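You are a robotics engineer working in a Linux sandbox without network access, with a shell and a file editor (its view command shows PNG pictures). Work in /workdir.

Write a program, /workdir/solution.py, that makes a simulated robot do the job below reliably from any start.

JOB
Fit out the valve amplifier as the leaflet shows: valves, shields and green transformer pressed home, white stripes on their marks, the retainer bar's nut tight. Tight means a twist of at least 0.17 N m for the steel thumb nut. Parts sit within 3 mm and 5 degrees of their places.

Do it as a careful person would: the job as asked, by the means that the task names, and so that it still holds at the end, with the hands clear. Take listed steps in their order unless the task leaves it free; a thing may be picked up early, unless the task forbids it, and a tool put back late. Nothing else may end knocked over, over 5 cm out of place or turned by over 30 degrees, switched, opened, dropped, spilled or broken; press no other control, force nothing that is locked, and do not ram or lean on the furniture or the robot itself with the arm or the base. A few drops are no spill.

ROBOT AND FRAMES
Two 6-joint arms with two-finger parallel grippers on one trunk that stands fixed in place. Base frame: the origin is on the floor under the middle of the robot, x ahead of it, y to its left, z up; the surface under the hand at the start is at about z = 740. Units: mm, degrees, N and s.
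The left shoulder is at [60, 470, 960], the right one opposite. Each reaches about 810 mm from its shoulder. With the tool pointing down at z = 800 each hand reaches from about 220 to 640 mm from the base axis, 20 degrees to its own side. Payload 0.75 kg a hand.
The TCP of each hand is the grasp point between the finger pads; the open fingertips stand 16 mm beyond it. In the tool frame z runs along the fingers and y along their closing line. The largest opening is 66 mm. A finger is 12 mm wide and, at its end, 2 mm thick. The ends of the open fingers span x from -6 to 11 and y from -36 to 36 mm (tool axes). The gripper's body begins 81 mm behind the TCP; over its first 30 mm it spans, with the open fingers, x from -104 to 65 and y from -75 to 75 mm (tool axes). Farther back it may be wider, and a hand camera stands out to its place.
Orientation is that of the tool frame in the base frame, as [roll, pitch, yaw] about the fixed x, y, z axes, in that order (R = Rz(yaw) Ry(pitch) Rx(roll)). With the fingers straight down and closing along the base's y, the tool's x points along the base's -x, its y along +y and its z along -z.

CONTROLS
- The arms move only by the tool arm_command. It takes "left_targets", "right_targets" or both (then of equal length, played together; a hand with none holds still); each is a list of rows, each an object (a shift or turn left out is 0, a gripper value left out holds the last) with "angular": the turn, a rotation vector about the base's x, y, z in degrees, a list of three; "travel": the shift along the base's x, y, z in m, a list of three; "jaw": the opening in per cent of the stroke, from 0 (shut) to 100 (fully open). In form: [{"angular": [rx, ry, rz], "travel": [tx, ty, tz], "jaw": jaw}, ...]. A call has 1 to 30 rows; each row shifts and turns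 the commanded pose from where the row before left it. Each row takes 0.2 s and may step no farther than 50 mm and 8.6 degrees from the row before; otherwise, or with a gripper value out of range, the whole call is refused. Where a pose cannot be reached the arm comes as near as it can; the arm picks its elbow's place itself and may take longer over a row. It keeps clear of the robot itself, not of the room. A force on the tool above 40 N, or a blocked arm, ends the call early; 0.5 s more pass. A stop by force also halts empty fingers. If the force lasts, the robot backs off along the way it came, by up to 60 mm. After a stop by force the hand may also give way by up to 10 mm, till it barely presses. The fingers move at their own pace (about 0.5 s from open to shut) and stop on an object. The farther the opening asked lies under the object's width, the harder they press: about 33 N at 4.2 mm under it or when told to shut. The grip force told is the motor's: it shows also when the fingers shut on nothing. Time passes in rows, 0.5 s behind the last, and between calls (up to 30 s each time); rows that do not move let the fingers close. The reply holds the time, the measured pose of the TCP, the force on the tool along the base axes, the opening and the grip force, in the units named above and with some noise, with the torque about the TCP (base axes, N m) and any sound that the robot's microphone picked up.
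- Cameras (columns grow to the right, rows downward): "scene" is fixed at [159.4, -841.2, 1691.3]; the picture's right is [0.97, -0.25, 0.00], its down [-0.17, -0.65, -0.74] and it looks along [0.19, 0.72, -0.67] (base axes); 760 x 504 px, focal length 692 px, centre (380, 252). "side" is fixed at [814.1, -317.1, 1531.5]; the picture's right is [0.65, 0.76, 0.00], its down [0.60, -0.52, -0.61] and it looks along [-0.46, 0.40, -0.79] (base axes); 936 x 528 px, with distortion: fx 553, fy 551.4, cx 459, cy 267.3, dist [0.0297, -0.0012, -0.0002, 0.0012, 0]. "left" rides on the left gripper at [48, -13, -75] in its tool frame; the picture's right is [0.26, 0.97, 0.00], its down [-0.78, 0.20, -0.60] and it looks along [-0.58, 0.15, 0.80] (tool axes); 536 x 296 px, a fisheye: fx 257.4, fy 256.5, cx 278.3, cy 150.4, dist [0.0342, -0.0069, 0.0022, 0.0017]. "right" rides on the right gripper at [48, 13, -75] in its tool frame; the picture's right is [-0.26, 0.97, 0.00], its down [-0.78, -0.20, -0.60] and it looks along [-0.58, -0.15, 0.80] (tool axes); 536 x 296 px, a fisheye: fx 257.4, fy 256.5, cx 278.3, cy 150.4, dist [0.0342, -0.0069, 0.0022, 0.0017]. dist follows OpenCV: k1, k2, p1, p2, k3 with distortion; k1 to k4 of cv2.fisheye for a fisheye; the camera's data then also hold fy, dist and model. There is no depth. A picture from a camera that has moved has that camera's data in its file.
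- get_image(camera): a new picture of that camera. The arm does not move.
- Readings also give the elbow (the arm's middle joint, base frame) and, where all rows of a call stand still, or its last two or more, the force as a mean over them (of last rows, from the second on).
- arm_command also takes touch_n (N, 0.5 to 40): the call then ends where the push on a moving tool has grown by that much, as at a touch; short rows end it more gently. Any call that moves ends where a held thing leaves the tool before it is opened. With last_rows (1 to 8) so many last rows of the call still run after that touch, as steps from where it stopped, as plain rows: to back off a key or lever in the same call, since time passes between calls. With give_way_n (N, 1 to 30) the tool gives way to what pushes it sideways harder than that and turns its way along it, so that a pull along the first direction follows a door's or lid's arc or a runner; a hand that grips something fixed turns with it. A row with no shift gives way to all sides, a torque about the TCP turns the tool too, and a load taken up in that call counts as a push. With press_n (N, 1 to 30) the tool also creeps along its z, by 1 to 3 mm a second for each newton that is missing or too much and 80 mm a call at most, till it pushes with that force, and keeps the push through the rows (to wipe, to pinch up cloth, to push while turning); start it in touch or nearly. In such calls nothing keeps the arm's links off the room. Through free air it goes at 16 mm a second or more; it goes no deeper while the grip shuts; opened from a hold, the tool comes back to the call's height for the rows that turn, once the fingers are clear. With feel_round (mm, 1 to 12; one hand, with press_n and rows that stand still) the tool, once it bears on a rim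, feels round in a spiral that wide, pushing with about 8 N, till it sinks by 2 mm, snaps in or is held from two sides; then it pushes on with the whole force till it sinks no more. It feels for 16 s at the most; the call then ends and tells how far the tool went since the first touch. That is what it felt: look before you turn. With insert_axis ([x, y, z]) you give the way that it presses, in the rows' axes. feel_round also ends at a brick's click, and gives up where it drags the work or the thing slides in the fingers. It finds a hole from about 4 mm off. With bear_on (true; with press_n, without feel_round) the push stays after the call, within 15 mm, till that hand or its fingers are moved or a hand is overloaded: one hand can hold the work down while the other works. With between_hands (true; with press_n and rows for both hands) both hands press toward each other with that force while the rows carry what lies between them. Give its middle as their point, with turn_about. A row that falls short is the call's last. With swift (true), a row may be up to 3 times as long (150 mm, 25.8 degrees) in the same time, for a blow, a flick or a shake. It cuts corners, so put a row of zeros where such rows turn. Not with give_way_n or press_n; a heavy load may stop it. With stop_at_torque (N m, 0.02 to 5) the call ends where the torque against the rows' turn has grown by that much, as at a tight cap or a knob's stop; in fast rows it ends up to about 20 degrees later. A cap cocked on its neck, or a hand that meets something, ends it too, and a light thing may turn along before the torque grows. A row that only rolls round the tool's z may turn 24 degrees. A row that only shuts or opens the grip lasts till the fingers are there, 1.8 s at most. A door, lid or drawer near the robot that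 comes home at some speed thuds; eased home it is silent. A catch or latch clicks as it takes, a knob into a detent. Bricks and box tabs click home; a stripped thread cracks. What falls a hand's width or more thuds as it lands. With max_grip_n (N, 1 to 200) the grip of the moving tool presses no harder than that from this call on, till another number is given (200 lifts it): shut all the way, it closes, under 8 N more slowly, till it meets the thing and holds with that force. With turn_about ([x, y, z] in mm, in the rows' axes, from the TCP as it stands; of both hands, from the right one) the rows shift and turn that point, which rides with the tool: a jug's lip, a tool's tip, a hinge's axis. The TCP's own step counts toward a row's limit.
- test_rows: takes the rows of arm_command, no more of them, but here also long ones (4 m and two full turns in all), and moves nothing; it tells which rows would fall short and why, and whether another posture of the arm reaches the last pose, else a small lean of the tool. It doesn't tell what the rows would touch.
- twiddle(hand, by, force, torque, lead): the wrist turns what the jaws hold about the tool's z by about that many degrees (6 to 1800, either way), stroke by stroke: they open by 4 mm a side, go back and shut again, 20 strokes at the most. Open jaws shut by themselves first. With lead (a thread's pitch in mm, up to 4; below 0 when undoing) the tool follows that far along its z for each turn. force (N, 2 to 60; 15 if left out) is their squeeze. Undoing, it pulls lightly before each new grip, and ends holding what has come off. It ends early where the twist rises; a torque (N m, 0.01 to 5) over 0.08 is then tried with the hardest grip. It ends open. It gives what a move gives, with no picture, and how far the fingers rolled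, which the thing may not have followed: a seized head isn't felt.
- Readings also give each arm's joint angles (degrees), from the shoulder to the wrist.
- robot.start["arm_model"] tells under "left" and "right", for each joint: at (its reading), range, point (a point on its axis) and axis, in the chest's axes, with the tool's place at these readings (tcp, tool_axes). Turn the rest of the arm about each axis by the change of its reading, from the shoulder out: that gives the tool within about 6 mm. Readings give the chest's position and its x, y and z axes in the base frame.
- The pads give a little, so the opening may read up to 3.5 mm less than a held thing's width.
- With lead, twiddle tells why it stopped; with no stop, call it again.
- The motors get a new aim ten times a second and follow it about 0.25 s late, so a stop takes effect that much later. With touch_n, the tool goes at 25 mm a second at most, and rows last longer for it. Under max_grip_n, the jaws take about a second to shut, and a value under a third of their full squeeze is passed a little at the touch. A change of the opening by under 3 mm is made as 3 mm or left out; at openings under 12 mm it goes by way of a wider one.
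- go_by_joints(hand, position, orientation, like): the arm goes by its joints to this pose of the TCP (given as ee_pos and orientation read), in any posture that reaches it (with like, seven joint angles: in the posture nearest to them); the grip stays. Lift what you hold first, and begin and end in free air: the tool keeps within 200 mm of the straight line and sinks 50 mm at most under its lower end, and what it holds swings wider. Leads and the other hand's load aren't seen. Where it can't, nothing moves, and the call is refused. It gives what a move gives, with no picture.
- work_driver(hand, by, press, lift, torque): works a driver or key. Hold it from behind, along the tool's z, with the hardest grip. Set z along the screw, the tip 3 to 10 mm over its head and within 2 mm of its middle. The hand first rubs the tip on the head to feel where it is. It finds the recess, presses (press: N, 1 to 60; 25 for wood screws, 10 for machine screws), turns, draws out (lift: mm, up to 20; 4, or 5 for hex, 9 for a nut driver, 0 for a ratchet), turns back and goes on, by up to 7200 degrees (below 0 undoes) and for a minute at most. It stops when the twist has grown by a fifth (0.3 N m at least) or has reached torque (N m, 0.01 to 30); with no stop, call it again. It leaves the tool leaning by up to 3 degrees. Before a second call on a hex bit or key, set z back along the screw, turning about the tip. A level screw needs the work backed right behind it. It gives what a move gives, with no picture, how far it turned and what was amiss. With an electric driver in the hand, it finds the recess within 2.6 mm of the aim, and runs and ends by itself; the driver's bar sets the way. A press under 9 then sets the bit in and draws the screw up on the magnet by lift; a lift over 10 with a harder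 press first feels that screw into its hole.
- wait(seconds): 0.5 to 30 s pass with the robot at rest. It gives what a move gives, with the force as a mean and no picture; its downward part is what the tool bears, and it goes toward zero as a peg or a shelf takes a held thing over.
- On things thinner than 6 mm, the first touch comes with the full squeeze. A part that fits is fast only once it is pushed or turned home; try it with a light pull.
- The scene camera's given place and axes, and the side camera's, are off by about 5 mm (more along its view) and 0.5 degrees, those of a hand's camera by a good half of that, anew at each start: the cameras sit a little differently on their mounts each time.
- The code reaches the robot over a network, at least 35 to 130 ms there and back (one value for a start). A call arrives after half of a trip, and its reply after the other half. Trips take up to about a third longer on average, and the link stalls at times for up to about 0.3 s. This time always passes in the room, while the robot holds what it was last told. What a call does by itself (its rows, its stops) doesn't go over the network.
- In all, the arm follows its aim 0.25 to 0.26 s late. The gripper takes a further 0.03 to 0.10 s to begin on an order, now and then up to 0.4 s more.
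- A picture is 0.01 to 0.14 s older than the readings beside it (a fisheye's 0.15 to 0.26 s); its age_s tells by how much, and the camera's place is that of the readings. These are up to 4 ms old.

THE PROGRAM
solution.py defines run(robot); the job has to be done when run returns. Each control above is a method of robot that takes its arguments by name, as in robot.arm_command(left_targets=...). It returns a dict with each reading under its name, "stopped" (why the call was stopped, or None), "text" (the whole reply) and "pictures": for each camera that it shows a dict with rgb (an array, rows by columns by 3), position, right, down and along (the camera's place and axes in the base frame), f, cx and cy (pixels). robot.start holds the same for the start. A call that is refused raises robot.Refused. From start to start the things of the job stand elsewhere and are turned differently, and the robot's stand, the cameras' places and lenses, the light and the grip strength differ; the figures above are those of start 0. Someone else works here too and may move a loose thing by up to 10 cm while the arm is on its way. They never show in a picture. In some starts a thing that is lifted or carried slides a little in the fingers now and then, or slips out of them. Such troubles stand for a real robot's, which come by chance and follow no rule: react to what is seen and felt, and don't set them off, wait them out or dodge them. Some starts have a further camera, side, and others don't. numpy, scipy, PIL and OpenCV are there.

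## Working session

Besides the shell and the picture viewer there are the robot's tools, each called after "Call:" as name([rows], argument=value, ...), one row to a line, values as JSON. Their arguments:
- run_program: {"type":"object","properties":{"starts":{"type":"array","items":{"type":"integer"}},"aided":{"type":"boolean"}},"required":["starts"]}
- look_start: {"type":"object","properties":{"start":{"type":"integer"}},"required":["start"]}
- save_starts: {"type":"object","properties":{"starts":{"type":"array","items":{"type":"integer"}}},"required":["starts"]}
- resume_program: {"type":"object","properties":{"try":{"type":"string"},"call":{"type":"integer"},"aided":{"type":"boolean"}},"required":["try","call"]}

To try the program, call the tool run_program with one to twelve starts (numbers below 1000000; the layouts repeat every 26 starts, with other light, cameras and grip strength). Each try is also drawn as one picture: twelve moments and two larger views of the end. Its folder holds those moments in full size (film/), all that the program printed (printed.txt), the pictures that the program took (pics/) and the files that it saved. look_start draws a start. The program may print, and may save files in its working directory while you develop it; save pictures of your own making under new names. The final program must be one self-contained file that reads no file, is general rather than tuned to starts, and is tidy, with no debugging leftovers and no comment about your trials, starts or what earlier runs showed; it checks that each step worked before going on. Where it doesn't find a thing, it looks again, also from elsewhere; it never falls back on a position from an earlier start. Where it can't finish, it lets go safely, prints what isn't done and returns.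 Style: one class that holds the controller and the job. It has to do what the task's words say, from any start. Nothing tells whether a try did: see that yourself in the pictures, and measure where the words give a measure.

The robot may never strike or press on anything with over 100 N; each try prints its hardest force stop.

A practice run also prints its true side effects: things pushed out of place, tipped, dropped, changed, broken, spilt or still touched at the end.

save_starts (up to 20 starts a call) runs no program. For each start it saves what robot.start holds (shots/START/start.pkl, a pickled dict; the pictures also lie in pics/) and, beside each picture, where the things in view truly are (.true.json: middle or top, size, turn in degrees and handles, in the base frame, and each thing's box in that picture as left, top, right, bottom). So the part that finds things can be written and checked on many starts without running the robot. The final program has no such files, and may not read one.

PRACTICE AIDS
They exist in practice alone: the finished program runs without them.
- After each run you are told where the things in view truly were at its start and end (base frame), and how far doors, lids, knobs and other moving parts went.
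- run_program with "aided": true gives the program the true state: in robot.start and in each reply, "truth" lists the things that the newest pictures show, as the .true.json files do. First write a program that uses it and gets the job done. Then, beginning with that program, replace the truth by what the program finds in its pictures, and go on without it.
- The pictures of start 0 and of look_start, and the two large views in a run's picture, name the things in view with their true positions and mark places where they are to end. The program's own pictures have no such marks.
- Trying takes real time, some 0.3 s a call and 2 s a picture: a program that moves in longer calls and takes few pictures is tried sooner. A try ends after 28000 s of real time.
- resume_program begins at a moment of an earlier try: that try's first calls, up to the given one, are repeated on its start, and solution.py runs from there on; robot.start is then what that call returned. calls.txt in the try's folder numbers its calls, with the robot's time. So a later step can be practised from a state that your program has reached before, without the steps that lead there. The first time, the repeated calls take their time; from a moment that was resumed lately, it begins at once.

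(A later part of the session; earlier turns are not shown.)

```bash
cd /workdir; cat src/30_amp.py src/40_survey.py
```

```text
    # ---------------------------------------------------------------- the amplifier and the calibration

    def on_amp(self, x, y, z, amp=None):
        place, axes = amp or self.amp
        return place + axes @ (x, y, z - DECK)

    def amp_solids(self, amp=None):
        """Rows of x, y, yaw, half length, half width, corner radius and top."""
        yaw = bearing((amp or self.amp)[1][:, 0])
        shapes = [((0, 1), *DECK_HALF, 0, DECK), (MAINS, *MAINS_HALF, 0, MAINS_TOP), (POST, 0, 0, 5.0, POST_SHOULDER), (POST, 0, 0, 3.0, POST_TOP)]
        shapes += [(spot, 0, 0, RINGS[kind][1], RIM) for kind, spots in SOCKETS.items() for spot in spots]
        return np.array([[*self.on_amp(*spot, DECK, amp)[:2], yaw, *rest] for spot, *rest in shapes])

    @staticmethod
    def distance(points, solids):
        """From each point to the nearest of the solids, which all stand on the bench."""
        xs, ys, zs = np.moveaxis(points, -1, 0).astype(np.float32, order="C")
        nearest = np.full(xs.shape, 99.0, np.float32)
        for x, y, yaw, half_x, half_y, radius, top in np.array(solids).tolist():
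            dx, dy, above = xs - x, ys - y, zs - top
            if half_x or half_y:
                cos, sin = compass(yaw)[:2].tolist()
                dx, dy = np.abs(dx * cos + dy * sin) - half_x, np.abs(dy * cos - dx * sin) - half_y
                aside = np.sqrt(np.maximum(dx, 0) ** 2 + np.maximum(dy, 0) ** 2) + np.minimum(np.maximum(dx, dy), 0) - radius
            else:
                aside = np.sqrt(dx * dx + dy * dy) - radius
            outside = np.sqrt(np.maximum(aside, 0) ** 2 + np.maximum(above, 0) ** 2)
            nearest = np.minimum(nearest, outside + np.minimum(np.maximum(aside, above), 0))
        return nearest

    @staticmethod
    def in_sight(eye, points, solids, margin=0.5):
        """Whether the line from each point to the eye clears the solids."""
        way = unit(eye - points)
        start, clear = points + 7.0 * way, np.ones(len(points), bool)
        for x, y, yaw, half_x, half_y, radius, top in solids:
            length = (top + margin - start[:, 2]) / np.maximum(way[:, 2], 0.05)
            origin, ahead = (start - (x, y, 0.0)) @ spin(2, yaw)[:, :2], way @ spin(2, yaw)[:, :2] + 1e-9
            if half_x or half_y:
                half = (np.array([half_x, half_y]) + radius + margin) * np.sign(ahead)
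                enter, leave = (-half - origin) / ahead, (half - origin) / ahead
                clear &= np.maximum(np.maximum(*enter.T), 0.0) > np.minimum(np.minimum(*leave.T), length)
            else:
                nearest = np.clip(-np.sum(origin * ahead, axis=1) / np.sum(ahead * ahead, axis=1), 0.0, length)
                clear &= (length < 0.0) | (np.hypot(*(origin + nearest[:, None] * ahead).T) > radius + margin)
        return clear

    @staticmethod
    def segment(start, end, count, across):
        start, end = np.array(start, float), np.array(end, float)
        points = start + np.linspace(0.12, 0.88, count)[:, None] * (end - start)
        return points, np.tile(unit(end - start), (count, 1)), np.tile(np.array(across, float), (count, 1))

    @staticmethod
    def circle(centre, radius, count, outward=1.0):
        angles = np.arange(count) * 360.0 / count
        return np.array(centre, float) + radius * compass(angles), compass(angles + 90.0), outward * compass(angles)

    def amp_outline(self, eye):
        """Edges of the bare amplifier about the middle of its deck: points, along, outward, layer, least fall."""
        edges = []
        for kind, spots in SOCKETS.items():
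            for x, y in spots:
                inner, outer = RINGS[kind]
                edges.append((*self.circle((x, y, RIM - DECK), outer, 20), "white", 0.1))
                edges.append((*self.circle((x, y, RIM - DECK), inner, 14, -1.0), "white", 0.1))
                for side in (-1, 1) if kind != "small" else ():
                    edges.append((*self.segment((x + 2.5 * side, y - 25, 0.2), (x + 2.5 * side, y - 35, 0.2), 4, (side, 0, 0)), "white", 0.1))
        for out in ((1, 0, 0), (-1, 0, 0), (0, 1, 0), (0, -1, 0)):
            middle, half = np.append(DECK_HALF, 0) * out + (0, 1, -1.8), np.append(DECK_HALF, 0) * (1 - np.abs(out))
            facing = (eye - middle) @ out
            if facing < 0:
                edges.append((*self.segment(middle - 1.2 * half, middle + 1.2 * half, int(half.sum() / 3), out), "red", 0.08))
            elif facing > 25:
                middle = middle - 1.7 * np.array(out) - 2.1 * UP
                edges.append((*self.segment(middle - 1.2 * half, middle + 1.2 * half, int(half.sum() / 3), out), "light", 0.02))
        return edges

    def landmarks(self, view, amp):
        """The edges of the amplifier and of its fitted parts that nothing hides from a camera."""
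        place, axes = amp
        eye, groups, visible = (view.place - place) @ axes, [], []
        groups.append((None, self.amp_outline(eye)))
        for part in self.parts:
            if part.home and part.kind in ("green", "large", "shield"):
                foot = np.append(part.home, SHAPES[part.kind].home - DECK)
                groups.append((part, [(points[exposed] + foot, along[exposed], across[exposed], name, 0.05) for (points, along, across, exposed), (_, name, _, slack)
                                      in zip(self.outline(part.kind, eye - foot), LOOKS[part.kind]) if slack < 0.5]))
        for owner, edges in groups:
            others = [part.solid for part in self.parts if part is not view.arm.holds and not (owner and part.home == owner.home)]
            solids = np.vstack([self.amp_solids(amp)[1:], *others])
            for points, along, across, name, least in edges:
                free = self.in_sight(view.place, place + points @ axes.T, solids, 1.0)
                visible += [(points[free], along[free], across[free], name, least)] * int(free.any())
        return visible

    def sight_amp(self, views, amp, spread, reaches):
        """Fits the amplifier's pose to some pictures, starting from a guess."""
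        def posed(values):
            return amp[0] + values[:3], twist(values[3:]) @ amp[1]

        values, outlines = np.zeros(6), [self.landmarks(view, amp) for view in views]
        for reach in reaches:
            place, axes = posed(values)
            tracks, expected = [], 0
            for view, edges in zip(views, outlines):
                traces = [self.trace(view, place + points @ axes.T, (along @ axes.T, across @ axes.T), name, least, reach)
                          for points, along, across, name, least in edges]
                found, normals, clear, shown = (np.concatenate(column) for column in zip(*traces))
                tracks.append((view, np.vstack([edge[0] for edge in edges])[clear], found[clear], normals[clear]))
                expected += np.sum(shown)
            values, information, misses = self.adjust(lambda values: self.edge_misses(tracks, *posed(values)),
                                                      values, np.zeros(6), np.repeat(spread, 3), 0.25 * reach, 2)
        count = np.sum(np.abs(misses) < 1.0)
        return Record(view=views[0], amp=posed(values), information=information, share=count / max(expected, 20), count=count)

    def level_map(self, view, name, height, xs, ys):
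        """A layer as it would lie on a level, rows along x and columns along y, and where it is seen."""
        pixels = self.project(view, self.grid(xs, ys, height))
        return self.sample(self.layer(view, name), pixels), self.sample(self.layer(view, "open"), pixels)

    def search_amp(self, views, yaws=range(0, 360, 4)):
        """The best match of the amplifier's plan anywhere on the bench."""
        xs, ys, near = np.arange(200.0, 800.0, 3.0), np.arange(-450.0, 450.0, 3.0), np.arange(-150.0, 151.0, 3.0)
        maps = np.zeros((len(xs), len(ys), 3), np.float32)
        for view in views:
            for index, (name, height, level, gain) in enumerate((("red", DECK, 0.3, 5.0), ("white", RIM, 1.1, 4.0), ("light", DECK + 20, 0.45, 6.0))):
                values, seen = self.level_map(view, name, height, xs, ys)
                maps[..., index] += np.clip((values - level) * gain, -1, 1) * seen
        best = (-np.inf, None)
        for yaw in yaws:
            local = np.stack(np.meshgrid(near, near, indexing="ij"), -1) @ spin(2, yaw)[:2, :2]
            beyond = np.max(np.abs(local) - DECK_HALF, axis=-1)
            mains = np.max(np.abs(local - MAINS) - MAINS_HALF, axis=-1) < 0
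            plan = np.zeros(local.shape[:2] + (3,), np.float32)
            plan[..., 0] = (beyond < 0) * ~mains - 1.5 * ((beyond > 0) & (beyond < 15))
            plan[..., 2] = -1.0 * mains
            for kind, spots in SOCKETS.items():
                for spot in spots:
                    off = np.linalg.norm(local - spot, axis=-1) - RINGS[kind][1]
                    plan[off < 0, 0] = -1.0
                    plan[(off < 0) & (off > -6), 1] = 2.0
            _, score, _, (column, row) = cv2.minMaxLoc(cv2.matchTemplate(maps, plan, cv2.TM_CCORR))
            if score > best[0]:
                best = (score, (np.array([xs[row] + 150.0, ys[column] + 150.0, DECK]), spin(2, yaw)))
        return best[1]

    def sight_fingers(self, view):
        """Information on how the camera sits on the hand, from the outline of the open fingertips."""
        edges = []
        for side in (1, -1):
            corners = (FINGER_OUTLINE + (0, view.gap / 2, 0)) * (1, side, 1)
            edges += [self.segment(corners[0], corners[1], 10, (1, 0, 0)), self.segment(corners[2], corners[3], 6, (0, -side, 1)),
                      self.segment(corners[3], corners[4], 10, (-1, -side, 0))]
        points, along, across = (np.vstack(column) for column in zip(*edges))
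        place, axes = view.mount

        def posed(values):
            return place + axes @ values[:3], axes @ twist(values[3:])

        shifts = np.stack(np.meshgrid(np.arange(-7.0, 8), np.arange(-7.0, 8), np.arange(-12.0, 13, 2)), -1).reshape(-1, 3)
        normals = unit(self.project(view, points + across, view.mount) - self.project(view, points, view.mount))
        pixels = self.project(view, points - (shifts @ axes.T)[:, None], view.mount)
        light = np.log(self.layer(view, "light") + 0.1)
        contrast = np.clip(self.sample(light, pixels + 2 * normals) - self.sample(light, pixels - 2 * normals), -0.5, 0.8)
        values = np.append(shifts[contrast.sum(1).argmax()], np.zeros(3))
        for reach in (4, 2):
            found, normals, clear, _ = self.trace(view, points, (along, across), "-light", 0.05, reach, posed(values), False)
            values, information, misses = self.adjust(lambda values: np.sum((self.project(view, points, posed(values)) - found) * normals, axis=1) * clear,
                                                      values, np.zeros(6), np.array([2, 2, 4, 0.25, 0.25, 0.25]), 0.3)
        if np.sum(clear & (np.abs(misses) < 0.6)) >= 32:
            view.arm.tips.append((values, information))
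            view.arm.error[9:] = values if len(view.arm.tips) == 1 else view.arm.error[9:]
            view.layers.pop("open")
            self.place_view(view)

    @staticmethod
    def whitener(information, floor):
        """Matrix that turns a misfit into standard deviations, for data that also have this floor of noise."""
        return np.linalg.inv(np.linalg.cholesky(np.linalg.inv(information + 1e-6 * np.eye(6)) + np.diag(np.square(floor))))

    def add_sighting(self, sighting):
        view = sighting.view
        sighting.relative = ((sighting.amp[0] - view.place) @ view.axes, view.axes.T @ sighting.amp[1])
        sighting.weight = self.whitener(sighting.information, np.repeat([0.5, 0.12], 3))
        self.sightings.append(sighting)

    def calibrate(self):
        """Solves for the errors of both arms and the amplifier's pose from all sightings."""
        arms = list(self.arms.values())
        tips = [(arm, values, self.whitener(information, np.repeat([0.3, 0.1], 3))) for arm in arms for values, information in arm.tips]

        def misfit(values):
            arms[0].error, arms[1].error = values[:15].copy(), values[15:30].copy()
            self.amp = (np.append(values[30:32], DECK), spin(2, values[32]))
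            misses = [weight @ (arm.error[9:] - seen) for arm, seen, weight in tips]
            for sighting in self.sightings:
                view = sighting.view
                self.place_view(view)
                place, axes = view.place + view.axes @ sighting.relative[0], view.axes @ sighting.relative[1]
                misses.append(sighting.weight @ np.append(place - self.amp[0], np.degrees(cv2.Rodrigues(axes @ self.amp[1].T)[0])))
            return np.concatenate(misses)

        start = np.concatenate([arms[0].error, arms[1].error, self.amp[0][:2], [bearing(self.amp[1][:, 0])]])
        spread = np.concatenate([[0.8, 0.8, 0.8, 3, 3, 3, 1.5, 1.5, 1.5, 2, 2, 4, 0.25, 0.25, 0.25]] * 2 + [[100, 100, 30]])
        return self.adjust(misfit, start, np.append(np.zeros(30), start[30:]), spread, 1.0, 2)[2]


    # ---------------------------------------------------------------- the survey

    def park(self, arm):
        self.follow(arm, self.swing(arm, self.joints_for(arm, np.array([370.0, -430.0 * arm.sign, 1080.0]), attitude(0.0, 10.0))))

    def viewpoint(self, arm, target, heading, lean, distance, off=20.0):
        """Joint angles from which the camera has the target above the fingers, leaning no more than needed."""
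        outward = bearing(target - arm.shoulder)
        for share in np.linspace(0.0, 1.0, 21):
            axes = attitude(heading + share * wrap(outward - heading), lean + share * (45.0 - lean))
            place = target - axes @ (distance * spin(1, -off)[:, 2] + (48.0, 0.0, -75.0))
            place[2] = max(place[2], 950.0)
            if self.inverse(arm, place, axes)[1] < 565.0:
                return self.joints_for(arm, place, axes)
        return None

    def visit(self, arm, target, *how):
        joints = self.viewpoint(arm, np.array(target, float), *how)
        if joints is None:
            return []
        self.follow(arm, self.swing(arm, joints), rest=2)
        return [self.look(arm)]

    def sweep(self, arm, turn=0.0):
        """Views of this arm's half of the bench."""
        views = []
        for row, (y, heading) in enumerate(((215.0, 15.0), (90.0, 40.0), (-35.0, 20.0))):
            for x in (290.0, 400.0, 510.0, 630.0)[::-1 if row % 2 else 1]:
                views += self.visit(arm, (x, -y * arm.sign, TABLE), (heading + turn) * arm.sign, -12.0, 310.0)
        return views

    def circle_round(self, arm, target, aside=0.0):
        """Views of one place from four sides."""
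        outward, views = bearing(target - arm.shoulder), []
        for turn, lean, distance in ((55, -10, 270), (15, 35, 240), (-35, 25, 250), (-60, -10, 270)):
            views += self.visit(arm, target, outward - (turn + aside) * arm.sign, lean, distance, 24.0)
        return views

    def sure_sightings(self, views):
        """The sightings of the amplifier, one for each view, that leave no doubt."""
        sightings = []
        for view in views:
            self.place_view(view)
            guess = self.search_amp([view], bearing(self.amp[1][:, 0]) + np.arange(-8.0, 9.0, 4.0))
            sightings.append(self.sight_amp([view], guess, (10, 3), (6, 3, 2, 1.5)))
            view.layers.clear()
        return [sighting for sighting in sightings if sighting.share > 0.75 and sighting.count > 100]

    def look_over(self, arm):
        """Views of the bench and round the amplifier, till this arm has sighted it often enough."""
        views = self.sweep(arm)
        for view in views[::4]:
            self.sight_fingers(view)
        self.amp = self.amp if self.sightings else self.search_amp(views)
        sure = self.sure_sightings(views)
        for aside in (0.0, 18.0, -18.0):
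            self.amp = min((one.amp for one in sure), key=lambda amp: sum(np.linalg.norm(other.amp[0] - amp[0]) for other in sure), default=self.amp)
            more = self.circle_round(arm, np.append(self.amp[0][:2], DECK), aside)
            views, sure = views + more, sure + self.sure_sightings(more)
            if len(sure) >= 6:
                break
            self.amp = self.search_amp(more or views)
        for sighting in sure:
            if np.linalg.norm(sighting.amp[0] - np.median([other.amp[0] for other in sure], axis=0)) < 45.0:
                self.add_sighting(sighting)
        self.park(arm)
        return views

    def survey(self):
        """Looks the bench over with both hands, finds the amplifier and calibrates the arms on it."""
        self.park(self.arms["right"])
        views = [view for arm in self.arms.values() for view in self.look_over(arm)]
        if not self.sightings:
            raise Trouble("the amplifier was not found")
        self.calibrate()
        self.calibrate()
        for view in views:
            self.place_view(view)
        return views

    def follow_amp(self, views):
        """Finds the amplifier again, in case it has been moved, and with it the parts that sit in it."""
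        views = sorted(views, key=lambda view: np.linalg.norm(self.project(view, self.amp[0]) - (view.centre[0], 90.0)))[:10]
        best = max((self.sight_amp(views, guess, (10, 3), (7, 4, 2, 1.5)) for guess in (self.amp, self.search_amp(views))), key=lambda found: found.share)
        if best.share > 0.45 and np.linalg.norm(best.amp[0] - self.amp[0]) + np.linalg.norm(untwist(best.amp[1] @ self.amp[1].T)) > 4.0:
            old, self.amp = self.amp, (np.append(best.amp[0][:2], DECK), spin(2, bearing(best.amp[1][:, 0])))
            turn = self.amp[1] @ old[1].T
            for part in self.parts:
                if part.seat:
                    self.put_at(part, self.amp[0] + turn @ (part.foot - old[0]), turn @ part.frame)

    def find_loose(self, views):
        """Adds the missing parts that these views show, and reads their stripes; a part that stands high may hide the nut."""
        known = len(self.parts)
        self.find_parts(views, (self.front + 5.0, self.back - 10.0), (self.middle - 290.0, self.middle + 290.0))
        for part in self.parts[known:]:
            self.read_stripe(part, self.showing(views, part.foot + TELLTALES[part.kind][0] * part.frame[:, 2]))
        for part in sorted(self.loose(), key=lambda part: -part.foot[2]):
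            perched = part.kind != "bar" and not self.lies(part) and part.foot[2] > TABLE + 9.0 and self.distance(part.foot[None], self.fixtures)[0] > 0.0
            if perched and not any(other.kind == "nut" for other in self.parts):
                self.parts.append(self.new_part("nut", np.append(part.foot[:2], TABLE), np.eye(3), 0.0))

    def look_again(self):
        """Looks the bench over anew, each time from other sides, for what has moved or is missing."""
        views, self.rounds = [], self.rounds + 1
        for arm in self.arms.values():
            self.retire(arm)
        for arm in (arm for arm in self.arms.values() if not arm.holds):
            self.set_jaw(arm, STROKE)
            views += self.sweep(arm, (0.0, -25.0, 25.0)[self.rounds % 3])
            for place in self.lost:
                views += self.circle_round(arm, np.append(place[:2], TABLE + 20.0))
            self.park(arm)
        self.lost = []
        self.follow_amp(views)
        for part in self.loose():
            near = self.showing(views, part.foot + TELLTALES[part.kind][0] * part.frame[:, 2])
            if all(part is not arm.holds for arm in self.arms.values()) and len(near) > 2 and not self.confirm(part, near, 3):
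                self.parts = [other for other in self.parts if other is not part]
        self.find_loose(views)
```

```bash
cd /workdir; cat src/50_plan.py src/60_grasp.py
```

```text
    # ---------------------------------------------------------------- keeping clear

    @staticmethod
    def finger_cloud(gap):
        """Points on the outline of both fingers in the tool frame."""
        points = []
        for z in (16, 11, 5, -2, -10, -19, -28, -37, -46, -56, -66):
            x0, x1, y0, y1 = (np.interp(-z, -FINGER_SECTIONS[:, 0], column) for column in FINGER_SECTIONS.T[1:])
            points += [(x, gap / 2 + y, z) for x in np.linspace(x0, x1, int((x1 - x0) / 11) + 2) for y in (y0, y1)]
        return np.vstack([points, np.array(points) * (1, -1, 1)])

    @staticmethod
    def body_cloud():
        """Points on the faces of the hand's body in the tool frame."""
        points = []
        for box in HAND_BOXES:
            low, high = np.array(box[::2], float), np.array(box[1::2], float)
            grid = np.stack(np.meshgrid(*(np.linspace(a, b, int((b - a) / 21) + 2) for a, b in zip(low, high))), -1).reshape(-1, 3)
            points.append(grid[np.any((grid == low) | (grid == high), axis=1)])
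        return np.vstack(points)

    def solids(self, *without):
        """All that stands on the bench, as rows for `distance`."""
        rows = [part.solid for part in self.parts if not any(part is other for other in without)]
        return np.vstack([self.amp_solids(), *self.fixtures, *rows])

    def room(self, points, solids):
        """Free room round each point: to the solids, the bench, the beam before it and the leaflets behind it."""
        behind = (self.back + 0.4 * (points[..., 2] - TABLE) - points[..., 0]) / 1.08
        beam = np.maximum(points[..., 0] - BEAM_FRONT, points[..., 2] - BEAM_TOP)
        room = np.minimum(np.minimum(points[..., 2] - TABLE + 6.0, np.minimum(behind, beam)), np.minimum(self.beside(points), 40.0))
        low = points[..., 2] < solids[:, 6].max() + 40.0
        if low.any():
            spots = points[low]
            gaps = np.maximum(np.maximum(spots[:, :2].min(0) - solids[:, :2], solids[:, :2] - spots[:, :2].max(0)), 0.0)
            near = np.linalg.norm(gaps, axis=1) - np.hypot(solids[:, 3], solids[:, 4]) - solids[:, 5] < 40.0
            room[low] = np.minimum(room[low], self.distance(spots, solids[near]))
        return room

    def clearance(self, arm, places, axes, gap, solids, load=None):
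        """Least free room of the fingers, a load, the hand and the forearm at each of these poses."""
        fingers = self.finger_cloud(gap)
        cloud = np.vstack([fingers, np.zeros((0, 3)) if load is None else load, self.body])
        margins = np.where(np.arange(len(cloud)) < len(cloud) - len(self.body), 0.0, 6.0)
        room = self.room((places[..., None, :] + cloud @ np.swapaxes(axes, -1, -2)).astype(np.float32), solids) - margins
        wrist = places - axes[..., 2] * HAND
        forearm = wrist[..., None, :] + unit(arm.shoulder + 330.0 * UP - wrist)[..., None, :] * np.array([[20.0], [50.0], [85.0]])
        return np.minimum(room.min(-1), self.room(forearm - 32.0 * UP, solids).min(-1) - 15.0)

    def path_clearance(self, arm, path):
        """Clearance along a path of joint angles, with what the hand holds."""
        path = np.array([arm.joints, *path])
        fine = [a + (b - a) * share for a, b in zip(path, path[1:]) for share in (0.34, 0.67, 1.0)]
        places, axes = (np.array(column) for column in zip(*(self.tool_pose(arm, joints) for joints in [path[0], *fine])))
        return self.clearance(arm, places, axes, arm.gap, self.solids(arm.holds), arm.holds and arm.holds.cloud)

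    def raised(self, arm, joints, height, stretch=580.0):
        """The same attitude with the tool no lower than this, drawn toward the shoulder as far as the reach asks."""
        place, axes = self.tool_pose(arm, joints)
        place = place + UP * max(height - place[2], 0.0)
        stretch = max(stretch, self.inverse(arm, *self.tool_pose(arm, joints))[1] + 0.5)
        while self.inverse(arm, place, axes)[1] > stretch:
            place = place + 2.0 * unit((arm.shoulder - place) * (1, 1, 0))
        return place, axes

    def travel(self, arm, goal, rest=0):
        """Goes to these joint angles by the lowest way that keeps clear."""
        for other in self.arms.values():
            if other is not arm and -other.sign * self.tool_pose(other)[0][1] < 400.0:
                self.retire(other)
        best = (-np.inf, None)
        for height in (0.0, 860.0, 900.0, 935.0, 970.0, 1010.0, 1050.0):
            rise = self.straight(arm, *self.raised(arm, arm.joints, height), 30.0)
            fall = self.straight(arm, *self.raised(arm, goal, height), 30.0, goal)[::-1] + [goal]
            path = rise + self.swing(arm, fall[0], rise[-1]) + fall[1:]
            path = [joints for before, joints in zip([arm.joints] + path, path) if np.abs(joints - before).max() > 1e-3] or [goal]
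            room = self.path_clearance(arm, path)
            steps = np.arange(len(room))
            wanted = np.minimum(np.minimum(room[0] - 1.0 + 0.6 * steps, room[-1] - 1.0 + 0.6 * steps[::-1]), 16.0)
            best = max(best, (np.min(room - wanted), path), key=lambda entry: entry[0])
            if best[0] >= 0.0:
                break
        if best[0] < -10.0:
            raise Trouble(f"the {arm.side} arm finds no free way")
        self.follow(arm, best[1], rest=rest)

    def retire(self, arm):
        self.move(arm, *self.raised(arm, arm.joints, 1000.0), 35.0)
        self.park(arm)

    # ---------------------------------------------------------------- choosing grips

    @staticmethod
    def solid_of(kind, foot, frame):
        shape = SHAPES[kind]
        middle = foot + frame[:, 2] * shape.height / 2
        if kind == "bar":
            return np.array([*middle[:2], bearing(frame[:, 0]), BAR_HALF, shape.radius, 0.0, middle[2] + 4 + BAR_HALF * abs(frame[2, 0])])
        slant = np.hypot(*frame[:2, 2])
        top = middle[2] + abs(frame[2, 2]) * shape.height / 2 + slant * shape.radius
        return np.array([*middle[:2], bearing(frame[:, 2]), slant * max(shape.height - 1.4 * shape.radius, 0.0) / 2, 0.0, shape.radius, top])

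    @staticmethod
    def cloud_of(kind):
        """Points on a part's surface in its own frame."""
        shape = SHAPES[kind]
        if kind == "bar":
            return np.array([(x, y, 0.0) for x in np.linspace(-BAR_HALF, BAR_HALF, 9) for y in (-shape.radius, 0.0, shape.radius)])
        return np.vstack([shape.radius * compass(np.arange(0.0, 360.0, 45.0)) + z * UP for z in np.linspace(0.0, shape.height, 5)])

    def rate(self, arm, kind, foot, frame, places, axes, solids):
        """How well tool poses suit for holding a part where it stands: mm of free room, less some drawbacks."""
        joints, stretch = self.inverse(arm, places, axes)
        stretch = np.maximum(stretch, self.inverse(arm, places + 60.0 * UP, axes)[1] - 4.0)
        usable = (stretch < 599.0) & (joints[..., 4] > 9.0) & (axes[..., 2, 2] < -0.2) & (np.abs(axes[..., 2, 1]) < 0.7)
        joints = joints - arm.error[:6]
        usable &= np.all((joints > JOINT_LOW) & (joints < JOINT_HIGH), axis=-1)
        merit = np.full(usable.shape, -99.0)
        if usable.any():
            room = self.clearance(arm, places[usable], axes[usable], 2.0 * SHAPES[kind].radius + OPENING, solids)
            body = places[usable][:, None] + self.body @ np.swapaxes(axes[usable], -1, -2)
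            room = np.minimum(room, self.distance(body.astype(np.float32), [self.solid_of(kind, foot, frame)]).min(-1) - 3.0)
            merit[usable] = np.minimum(room, 9.0 + 0.1 * room)
        merit -= 0.1 * np.maximum(stretch - 570.0, 0.0) + 0.3 * np.maximum(joints[..., 1] - 62.0, 0.0) + 0.1 * np.maximum(28.0 - joints[..., 4], 0.0)
        return merit - 0.01 * np.maximum(np.abs(joints[..., 5]) - 90.0, 0.0) - 6.0 * np.abs(axes[..., 2, 1])

    def grip_tables(self, kind, foot, frame, solids, depth=None):
        """For each arm the tool poses round a part, by grip, lean and turn, and how well each one suits."""
        shape = SHAPES[kind]
        turned = frame @ spin(2, np.arange(0.0, 360.0, 180.0 if kind == "bar" else TURN_STEP))
        spots = np.array([(along, 0.0, height) for along, height in shape.grips])
        axes = np.broadcast_to(turned @ attitude(0.0, LEANS)[:, None], (len(spots), len(LEANS), len(turned), 3, 3))
        places = foot + np.einsum("tij,gj->gti", turned, spots)[:, None] - axes @ (PAD[0], 0.0, depth or shape.depth)
        unseen = np.maximum((spots[:, 2:] - 5.0) * np.sin(np.radians(LEANS)) - 34.0, 0.0)
        drawback = (np.interp(LEANS, (-90.0, -60.0, -5.0, 15.0, 40.0, 75.0), (3.0, 4.0, 0.4, 0.0, 0.5, 2.6)) + 0.12 * unseen + 0.5 * np.arange(len(spots))[:, None])[..., None]
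        return [Record(arm=arm, places=places, axes=axes, merit=self.rate(arm, kind, foot, frame, places, axes, solids) - drawback)
                for arm in self.arms.values()]

    @staticmethod
    def lies(part):
        return part.frame[2, 2] < 0.7

    def depth_for(self, part):
        """How far along the fingers a part is taken: a thin one that lies needs the very tips."""
        return 10.5 if part.kind == "small" and self.lies(part) else SHAPES[part.kind].depth

    def tables_of(self, part, solids=None):
        """The grips on a part where it is; those that were tried in vain count less."""
        tables = self.grip_tables(part.kind, part.foot, part.frame, self.solids(part) if solids is None else solids, self.depth_for(part))
        for table in tables:
            for arm, axes in part.tried:
                table.merit -= 2.0 * (arm is table.arm) * (np.sum(table.axes * axes, axis=(-1, -2)) > 2.8)
        return tables

    @staticmethod
    def with_leeway(merit):
        """The merit of poses from which the hand also has to go round the part."""
        near, far = (ndimage.minimum_filter1d(np.maximum(merit, floor), size, mode="wrap") for floor, size in ((-6.0, 5), (0.0, 11)))
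        return np.minimum(merit, 0.75 * near + 0.25 * far + 1.0)

    def best_move(self, part, sources, targets, turning=False):
        """The best grip with which one hand can both take a part and put it, with its stripe nearest to the mark."""
        moves = []
        for source, target in zip(sources, targets):
            taking, putting = source.merit[..., None], (self.with_leeway(target.merit) if turning else target.merit)[..., None, :]
            merit = 0.9 * np.minimum(taking, putting) + 0.1 * np.maximum(taking, putting)
            if turning and part.kind in STRIPES:
                turns = np.arange(0.0, 360.0, TURN_STEP)
                merit = merit - 0.012 * np.abs(wrap(turns[:, None] - turns))
            index = np.unravel_index(merit.argmax(), merit.shape)
            moves.append(Record(part=part, merit=merit[index], arm=source.arm, place=source.places[index[:3]], axes=source.axes[index[:3]], aside=None))
        return max(moves, key=lambda move: move.merit)

    def grip_in_place(self, part):
        tables = self.tables_of(part)
        for table in tables if part.kind in TURNED else ():
            table.merit = self.with_leeway(table.merit)
        return self.best_move(part, tables, tables)

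    def free_spots(self, part, count, shunned=()):
        """Some places on the bench, apart from each other, that are clear and easy to reach."""
        cells = self.grid(np.arange(self.front + 35.0, 560.0, 10.0), self.middle + np.arange(-190.0, 191.0, 10.0), TABLE).reshape(-1, 3)
        size = BAR_HALF if part.kind == "bar" else SHAPES[part.kind].radius
        room = np.minimum(self.distance(cells + 5.0 * UP, [*self.solids(), *shunned]), self.beside(cells + 12.0 * UP)) - size
        far = np.max([np.linalg.norm((cells - arm.shoulder)[:, :2], axis=1) for arm in self.arms.values()], axis=0)
        score, spots = np.where(room > 14.0, np.minimum(room, 45.0) - 0.12 * np.maximum(far - 560.0, 0.0), -np.inf), []
        while len(spots) < count and np.isfinite(score.max()):
            spots.append(cells[score.argmax()])
            score[np.linalg.norm(cells - spots[-1], axis=1) < 70.0] = -np.inf
        return spots

    @staticmethod
    def resting_poses(kind, spot, lying=False):
        """The ways in which a part can stand or lie on a spot of the bench."""
        if lying:
            frames = spin(2, np.arange(0.0, 360.0, 45.0)) @ spin(1, 90.0)
            return [(spot + SHAPES[kind].radius * UP - SHAPES[kind].height / 2 * frame[:, 2], frame) for frame in frames]
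        return [(spot, frame) for frame in spin(2, np.arange(0.0, 180.0 if kind == "bar" else 1.0, 30.0))]

    def move_aside(self, part, sources, targets=None, more=(), shunned=()):
        """The best move of a part to a free spot from which it can go on; one that cannot be stood up yet is laid down better."""
        solids, depth, best = np.vstack([self.solids(part), *more]), self.depth_for(part), Record(part=part, merit=-99.0, aside=None)
        spots, upright = self.free_spots(part, 6, shunned), []
        for lying in (False, True):
            if lying and (best.merit > 2.0 or not self.lies(part)):
                break
            across = np.where(np.abs(np.abs(LEANS) - 90.0) < 12.0, 0.5, -99.0)[:, None]
            goals = [Record(merit=np.maximum(np.max([table.merit for table in tables], axis=0), across)) for tables in zip(*upright)] if lying else targets
            for pose in (pose for spot in spots for pose in self.resting_poses(part.kind, spot, lying)):
                arrivals = self.grip_tables(part.kind, *pose, solids, depth)
                tables = self.grip_tables(part.kind, *pose, solids) if self.lies(part) and not lying else arrivals
                move = self.best_move(part, sources, arrivals)
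                onward = self.best_move(part, tables, goals or tables, part.kind in TURNED and targets is not None and not lying).merit
                move.merit, move.aside = 0.9 * min(move.merit, onward) + 0.1 * max(move.merit, onward) - lying, pose
                best = max(best, move, key=lambda move: move.merit)
                upright += [] if lying else [arrivals]
        return best

    def home_pose(self, kind, spot, amp=None):
        """Foot and axes of a part at home, its stripe along the first axis."""
        amp = amp or self.amp
        return self.on_amp(*spot, SHAPES[kind].home, amp), amp[1] @ spin(2, -90.0 * (kind in STRIPES))

    def home_solid(self, kind, spot):
        return self.solid_of(kind, *self.home_pose(kind, spot))

    def in_order(self, steps, before=()):
        """Sorts steps so that each leaves the hands room for the later ones."""
        def ease(step):
            solids = np.vstack([self.amp_solids(), *(self.home_solid(*other) for other in [*before, *steps] if other != step)])
            merits = [table.merit for table in self.grip_tables(step[0], *self.home_pose(*step), solids)]
            return max((self.with_leeway(merit) if step[0] in TURNED else merit).max() for merit in merits)

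        steps, order = list(steps), []
        while steps:
            order.insert(0, max(steps, key=ease))
            steps.remove(order[0])
        return order

    def loose(self, kind=None):
        return [part for part in self.parts if part.seat is None and kind in (None, part.kind)]

    def move_toward(self, part, spot, sources):
        """The best move of a part to its place, or to a spot on the way where it gets a better grip."""
        pose, solids = self.home_pose(part.kind, spot), self.solids(part)
        move = self.best_move(part, sources, self.grip_tables(part.kind, *pose, solids, self.depth_for(part)), part.kind in TURNED)
        if move.merit < 5.0 and part.moves < 4:
            aside = self.move_aside(part, sources, self.grip_tables(part.kind, *pose, solids))
            move = aside if aside.merit > move.merit + 1.5 else move
        return move

    def make_room(self, move, plan, seen=()):
        """A move, or first that of a loose part that is in its way; `plan` gives the move from a part's grips."""
        part = move.part
        others = [other for other in self.loose() if not any(other is known for known in (part, *seen))]
        blockers = [other for other in others if np.hypot(*(other.foot - part.foot)[:2]) < 15.0 and other.foot[2] > part.foot[2] + 5.0]
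        shunned, least = [], -99.0
        if not blockers and move.merit < 2.0:
            free = plan(self.tables_of(part, self.solids(part, *others)))
            if free.merit > move.merit + 1.5:
                hand = free.place + np.vstack([self.finger_cloud(2.0 * SHAPES[part.kind].radius + OPENING), self.body]) @ free.axes.T
                blockers, least = [other for other in self.by_distance(hand, others, 14.0) if other.moves < 3], max(move.merit, -6.0)
                shunned = [(*(free.place - 70.0 * free.axes[:, 2])[:2], 0.0, 0.0, 0.0, 75.0, DECK)]
        for other in blockers:
            def away(sources, other=other):
                return self.move_aside(other, sources, shunned=shunned)

            first = away(self.tables_of(other))
            first = first if seen else self.make_room(first, away, [part])
            if first.merit > least:
                return first
        return move

    def rescue(self, part, filled):
        """The move aside of a part that would be hard to get at once a place is filled, if that helps."""
        fixed = self.solids(*self.loose())
        later = max(table.merit.max() for table in self.tables_of(part, np.vstack([fixed, filled])))
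        if later > 4.0 or later > max(table.merit.max() for table in self.tables_of(part, fixed)) - 0.3:
            return None

        def away(sources):
            return self.move_aside(part, sources, more=[filled])

        move = self.make_room(away(self.tables_of(part)), away)
        return move if move.merit > max(later - 2.0, -6.0) else None

    def next_move(self, kind, spot):
        """What to carry next toward filling a place: the part itself, or something that has to be set aside first."""
        for part in self.parts:
            if part.kind == kind and part.seat == spot:
                shield = self.cover_of(part)
                return self.move_aside(shield, self.tables_of(shield)) if shield else self.grip_in_place(part)
        if not self.loose(kind):
            raise Trouble("it is not to be seen")
        options = [self.move_toward(part, spot, self.tables_of(part)) for part in self.loose(kind)]
        best = max(options, key=lambda move: min(move.merit, 6.0) + 0.01 * move.part.foot[0] - 1.5 * bool(move.aside) - 0.7 * move.part.misses)
        move = self.make_room(best, lambda sources: self.move_toward(best.part, spot, sources))
        others = [part for part in self.loose() if part is not move.part and part.moves < 2 and not move.aside]
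        return next(filter(None, (self.rescue(part, self.home_solid(kind, spot)) for part in others)), move)
```

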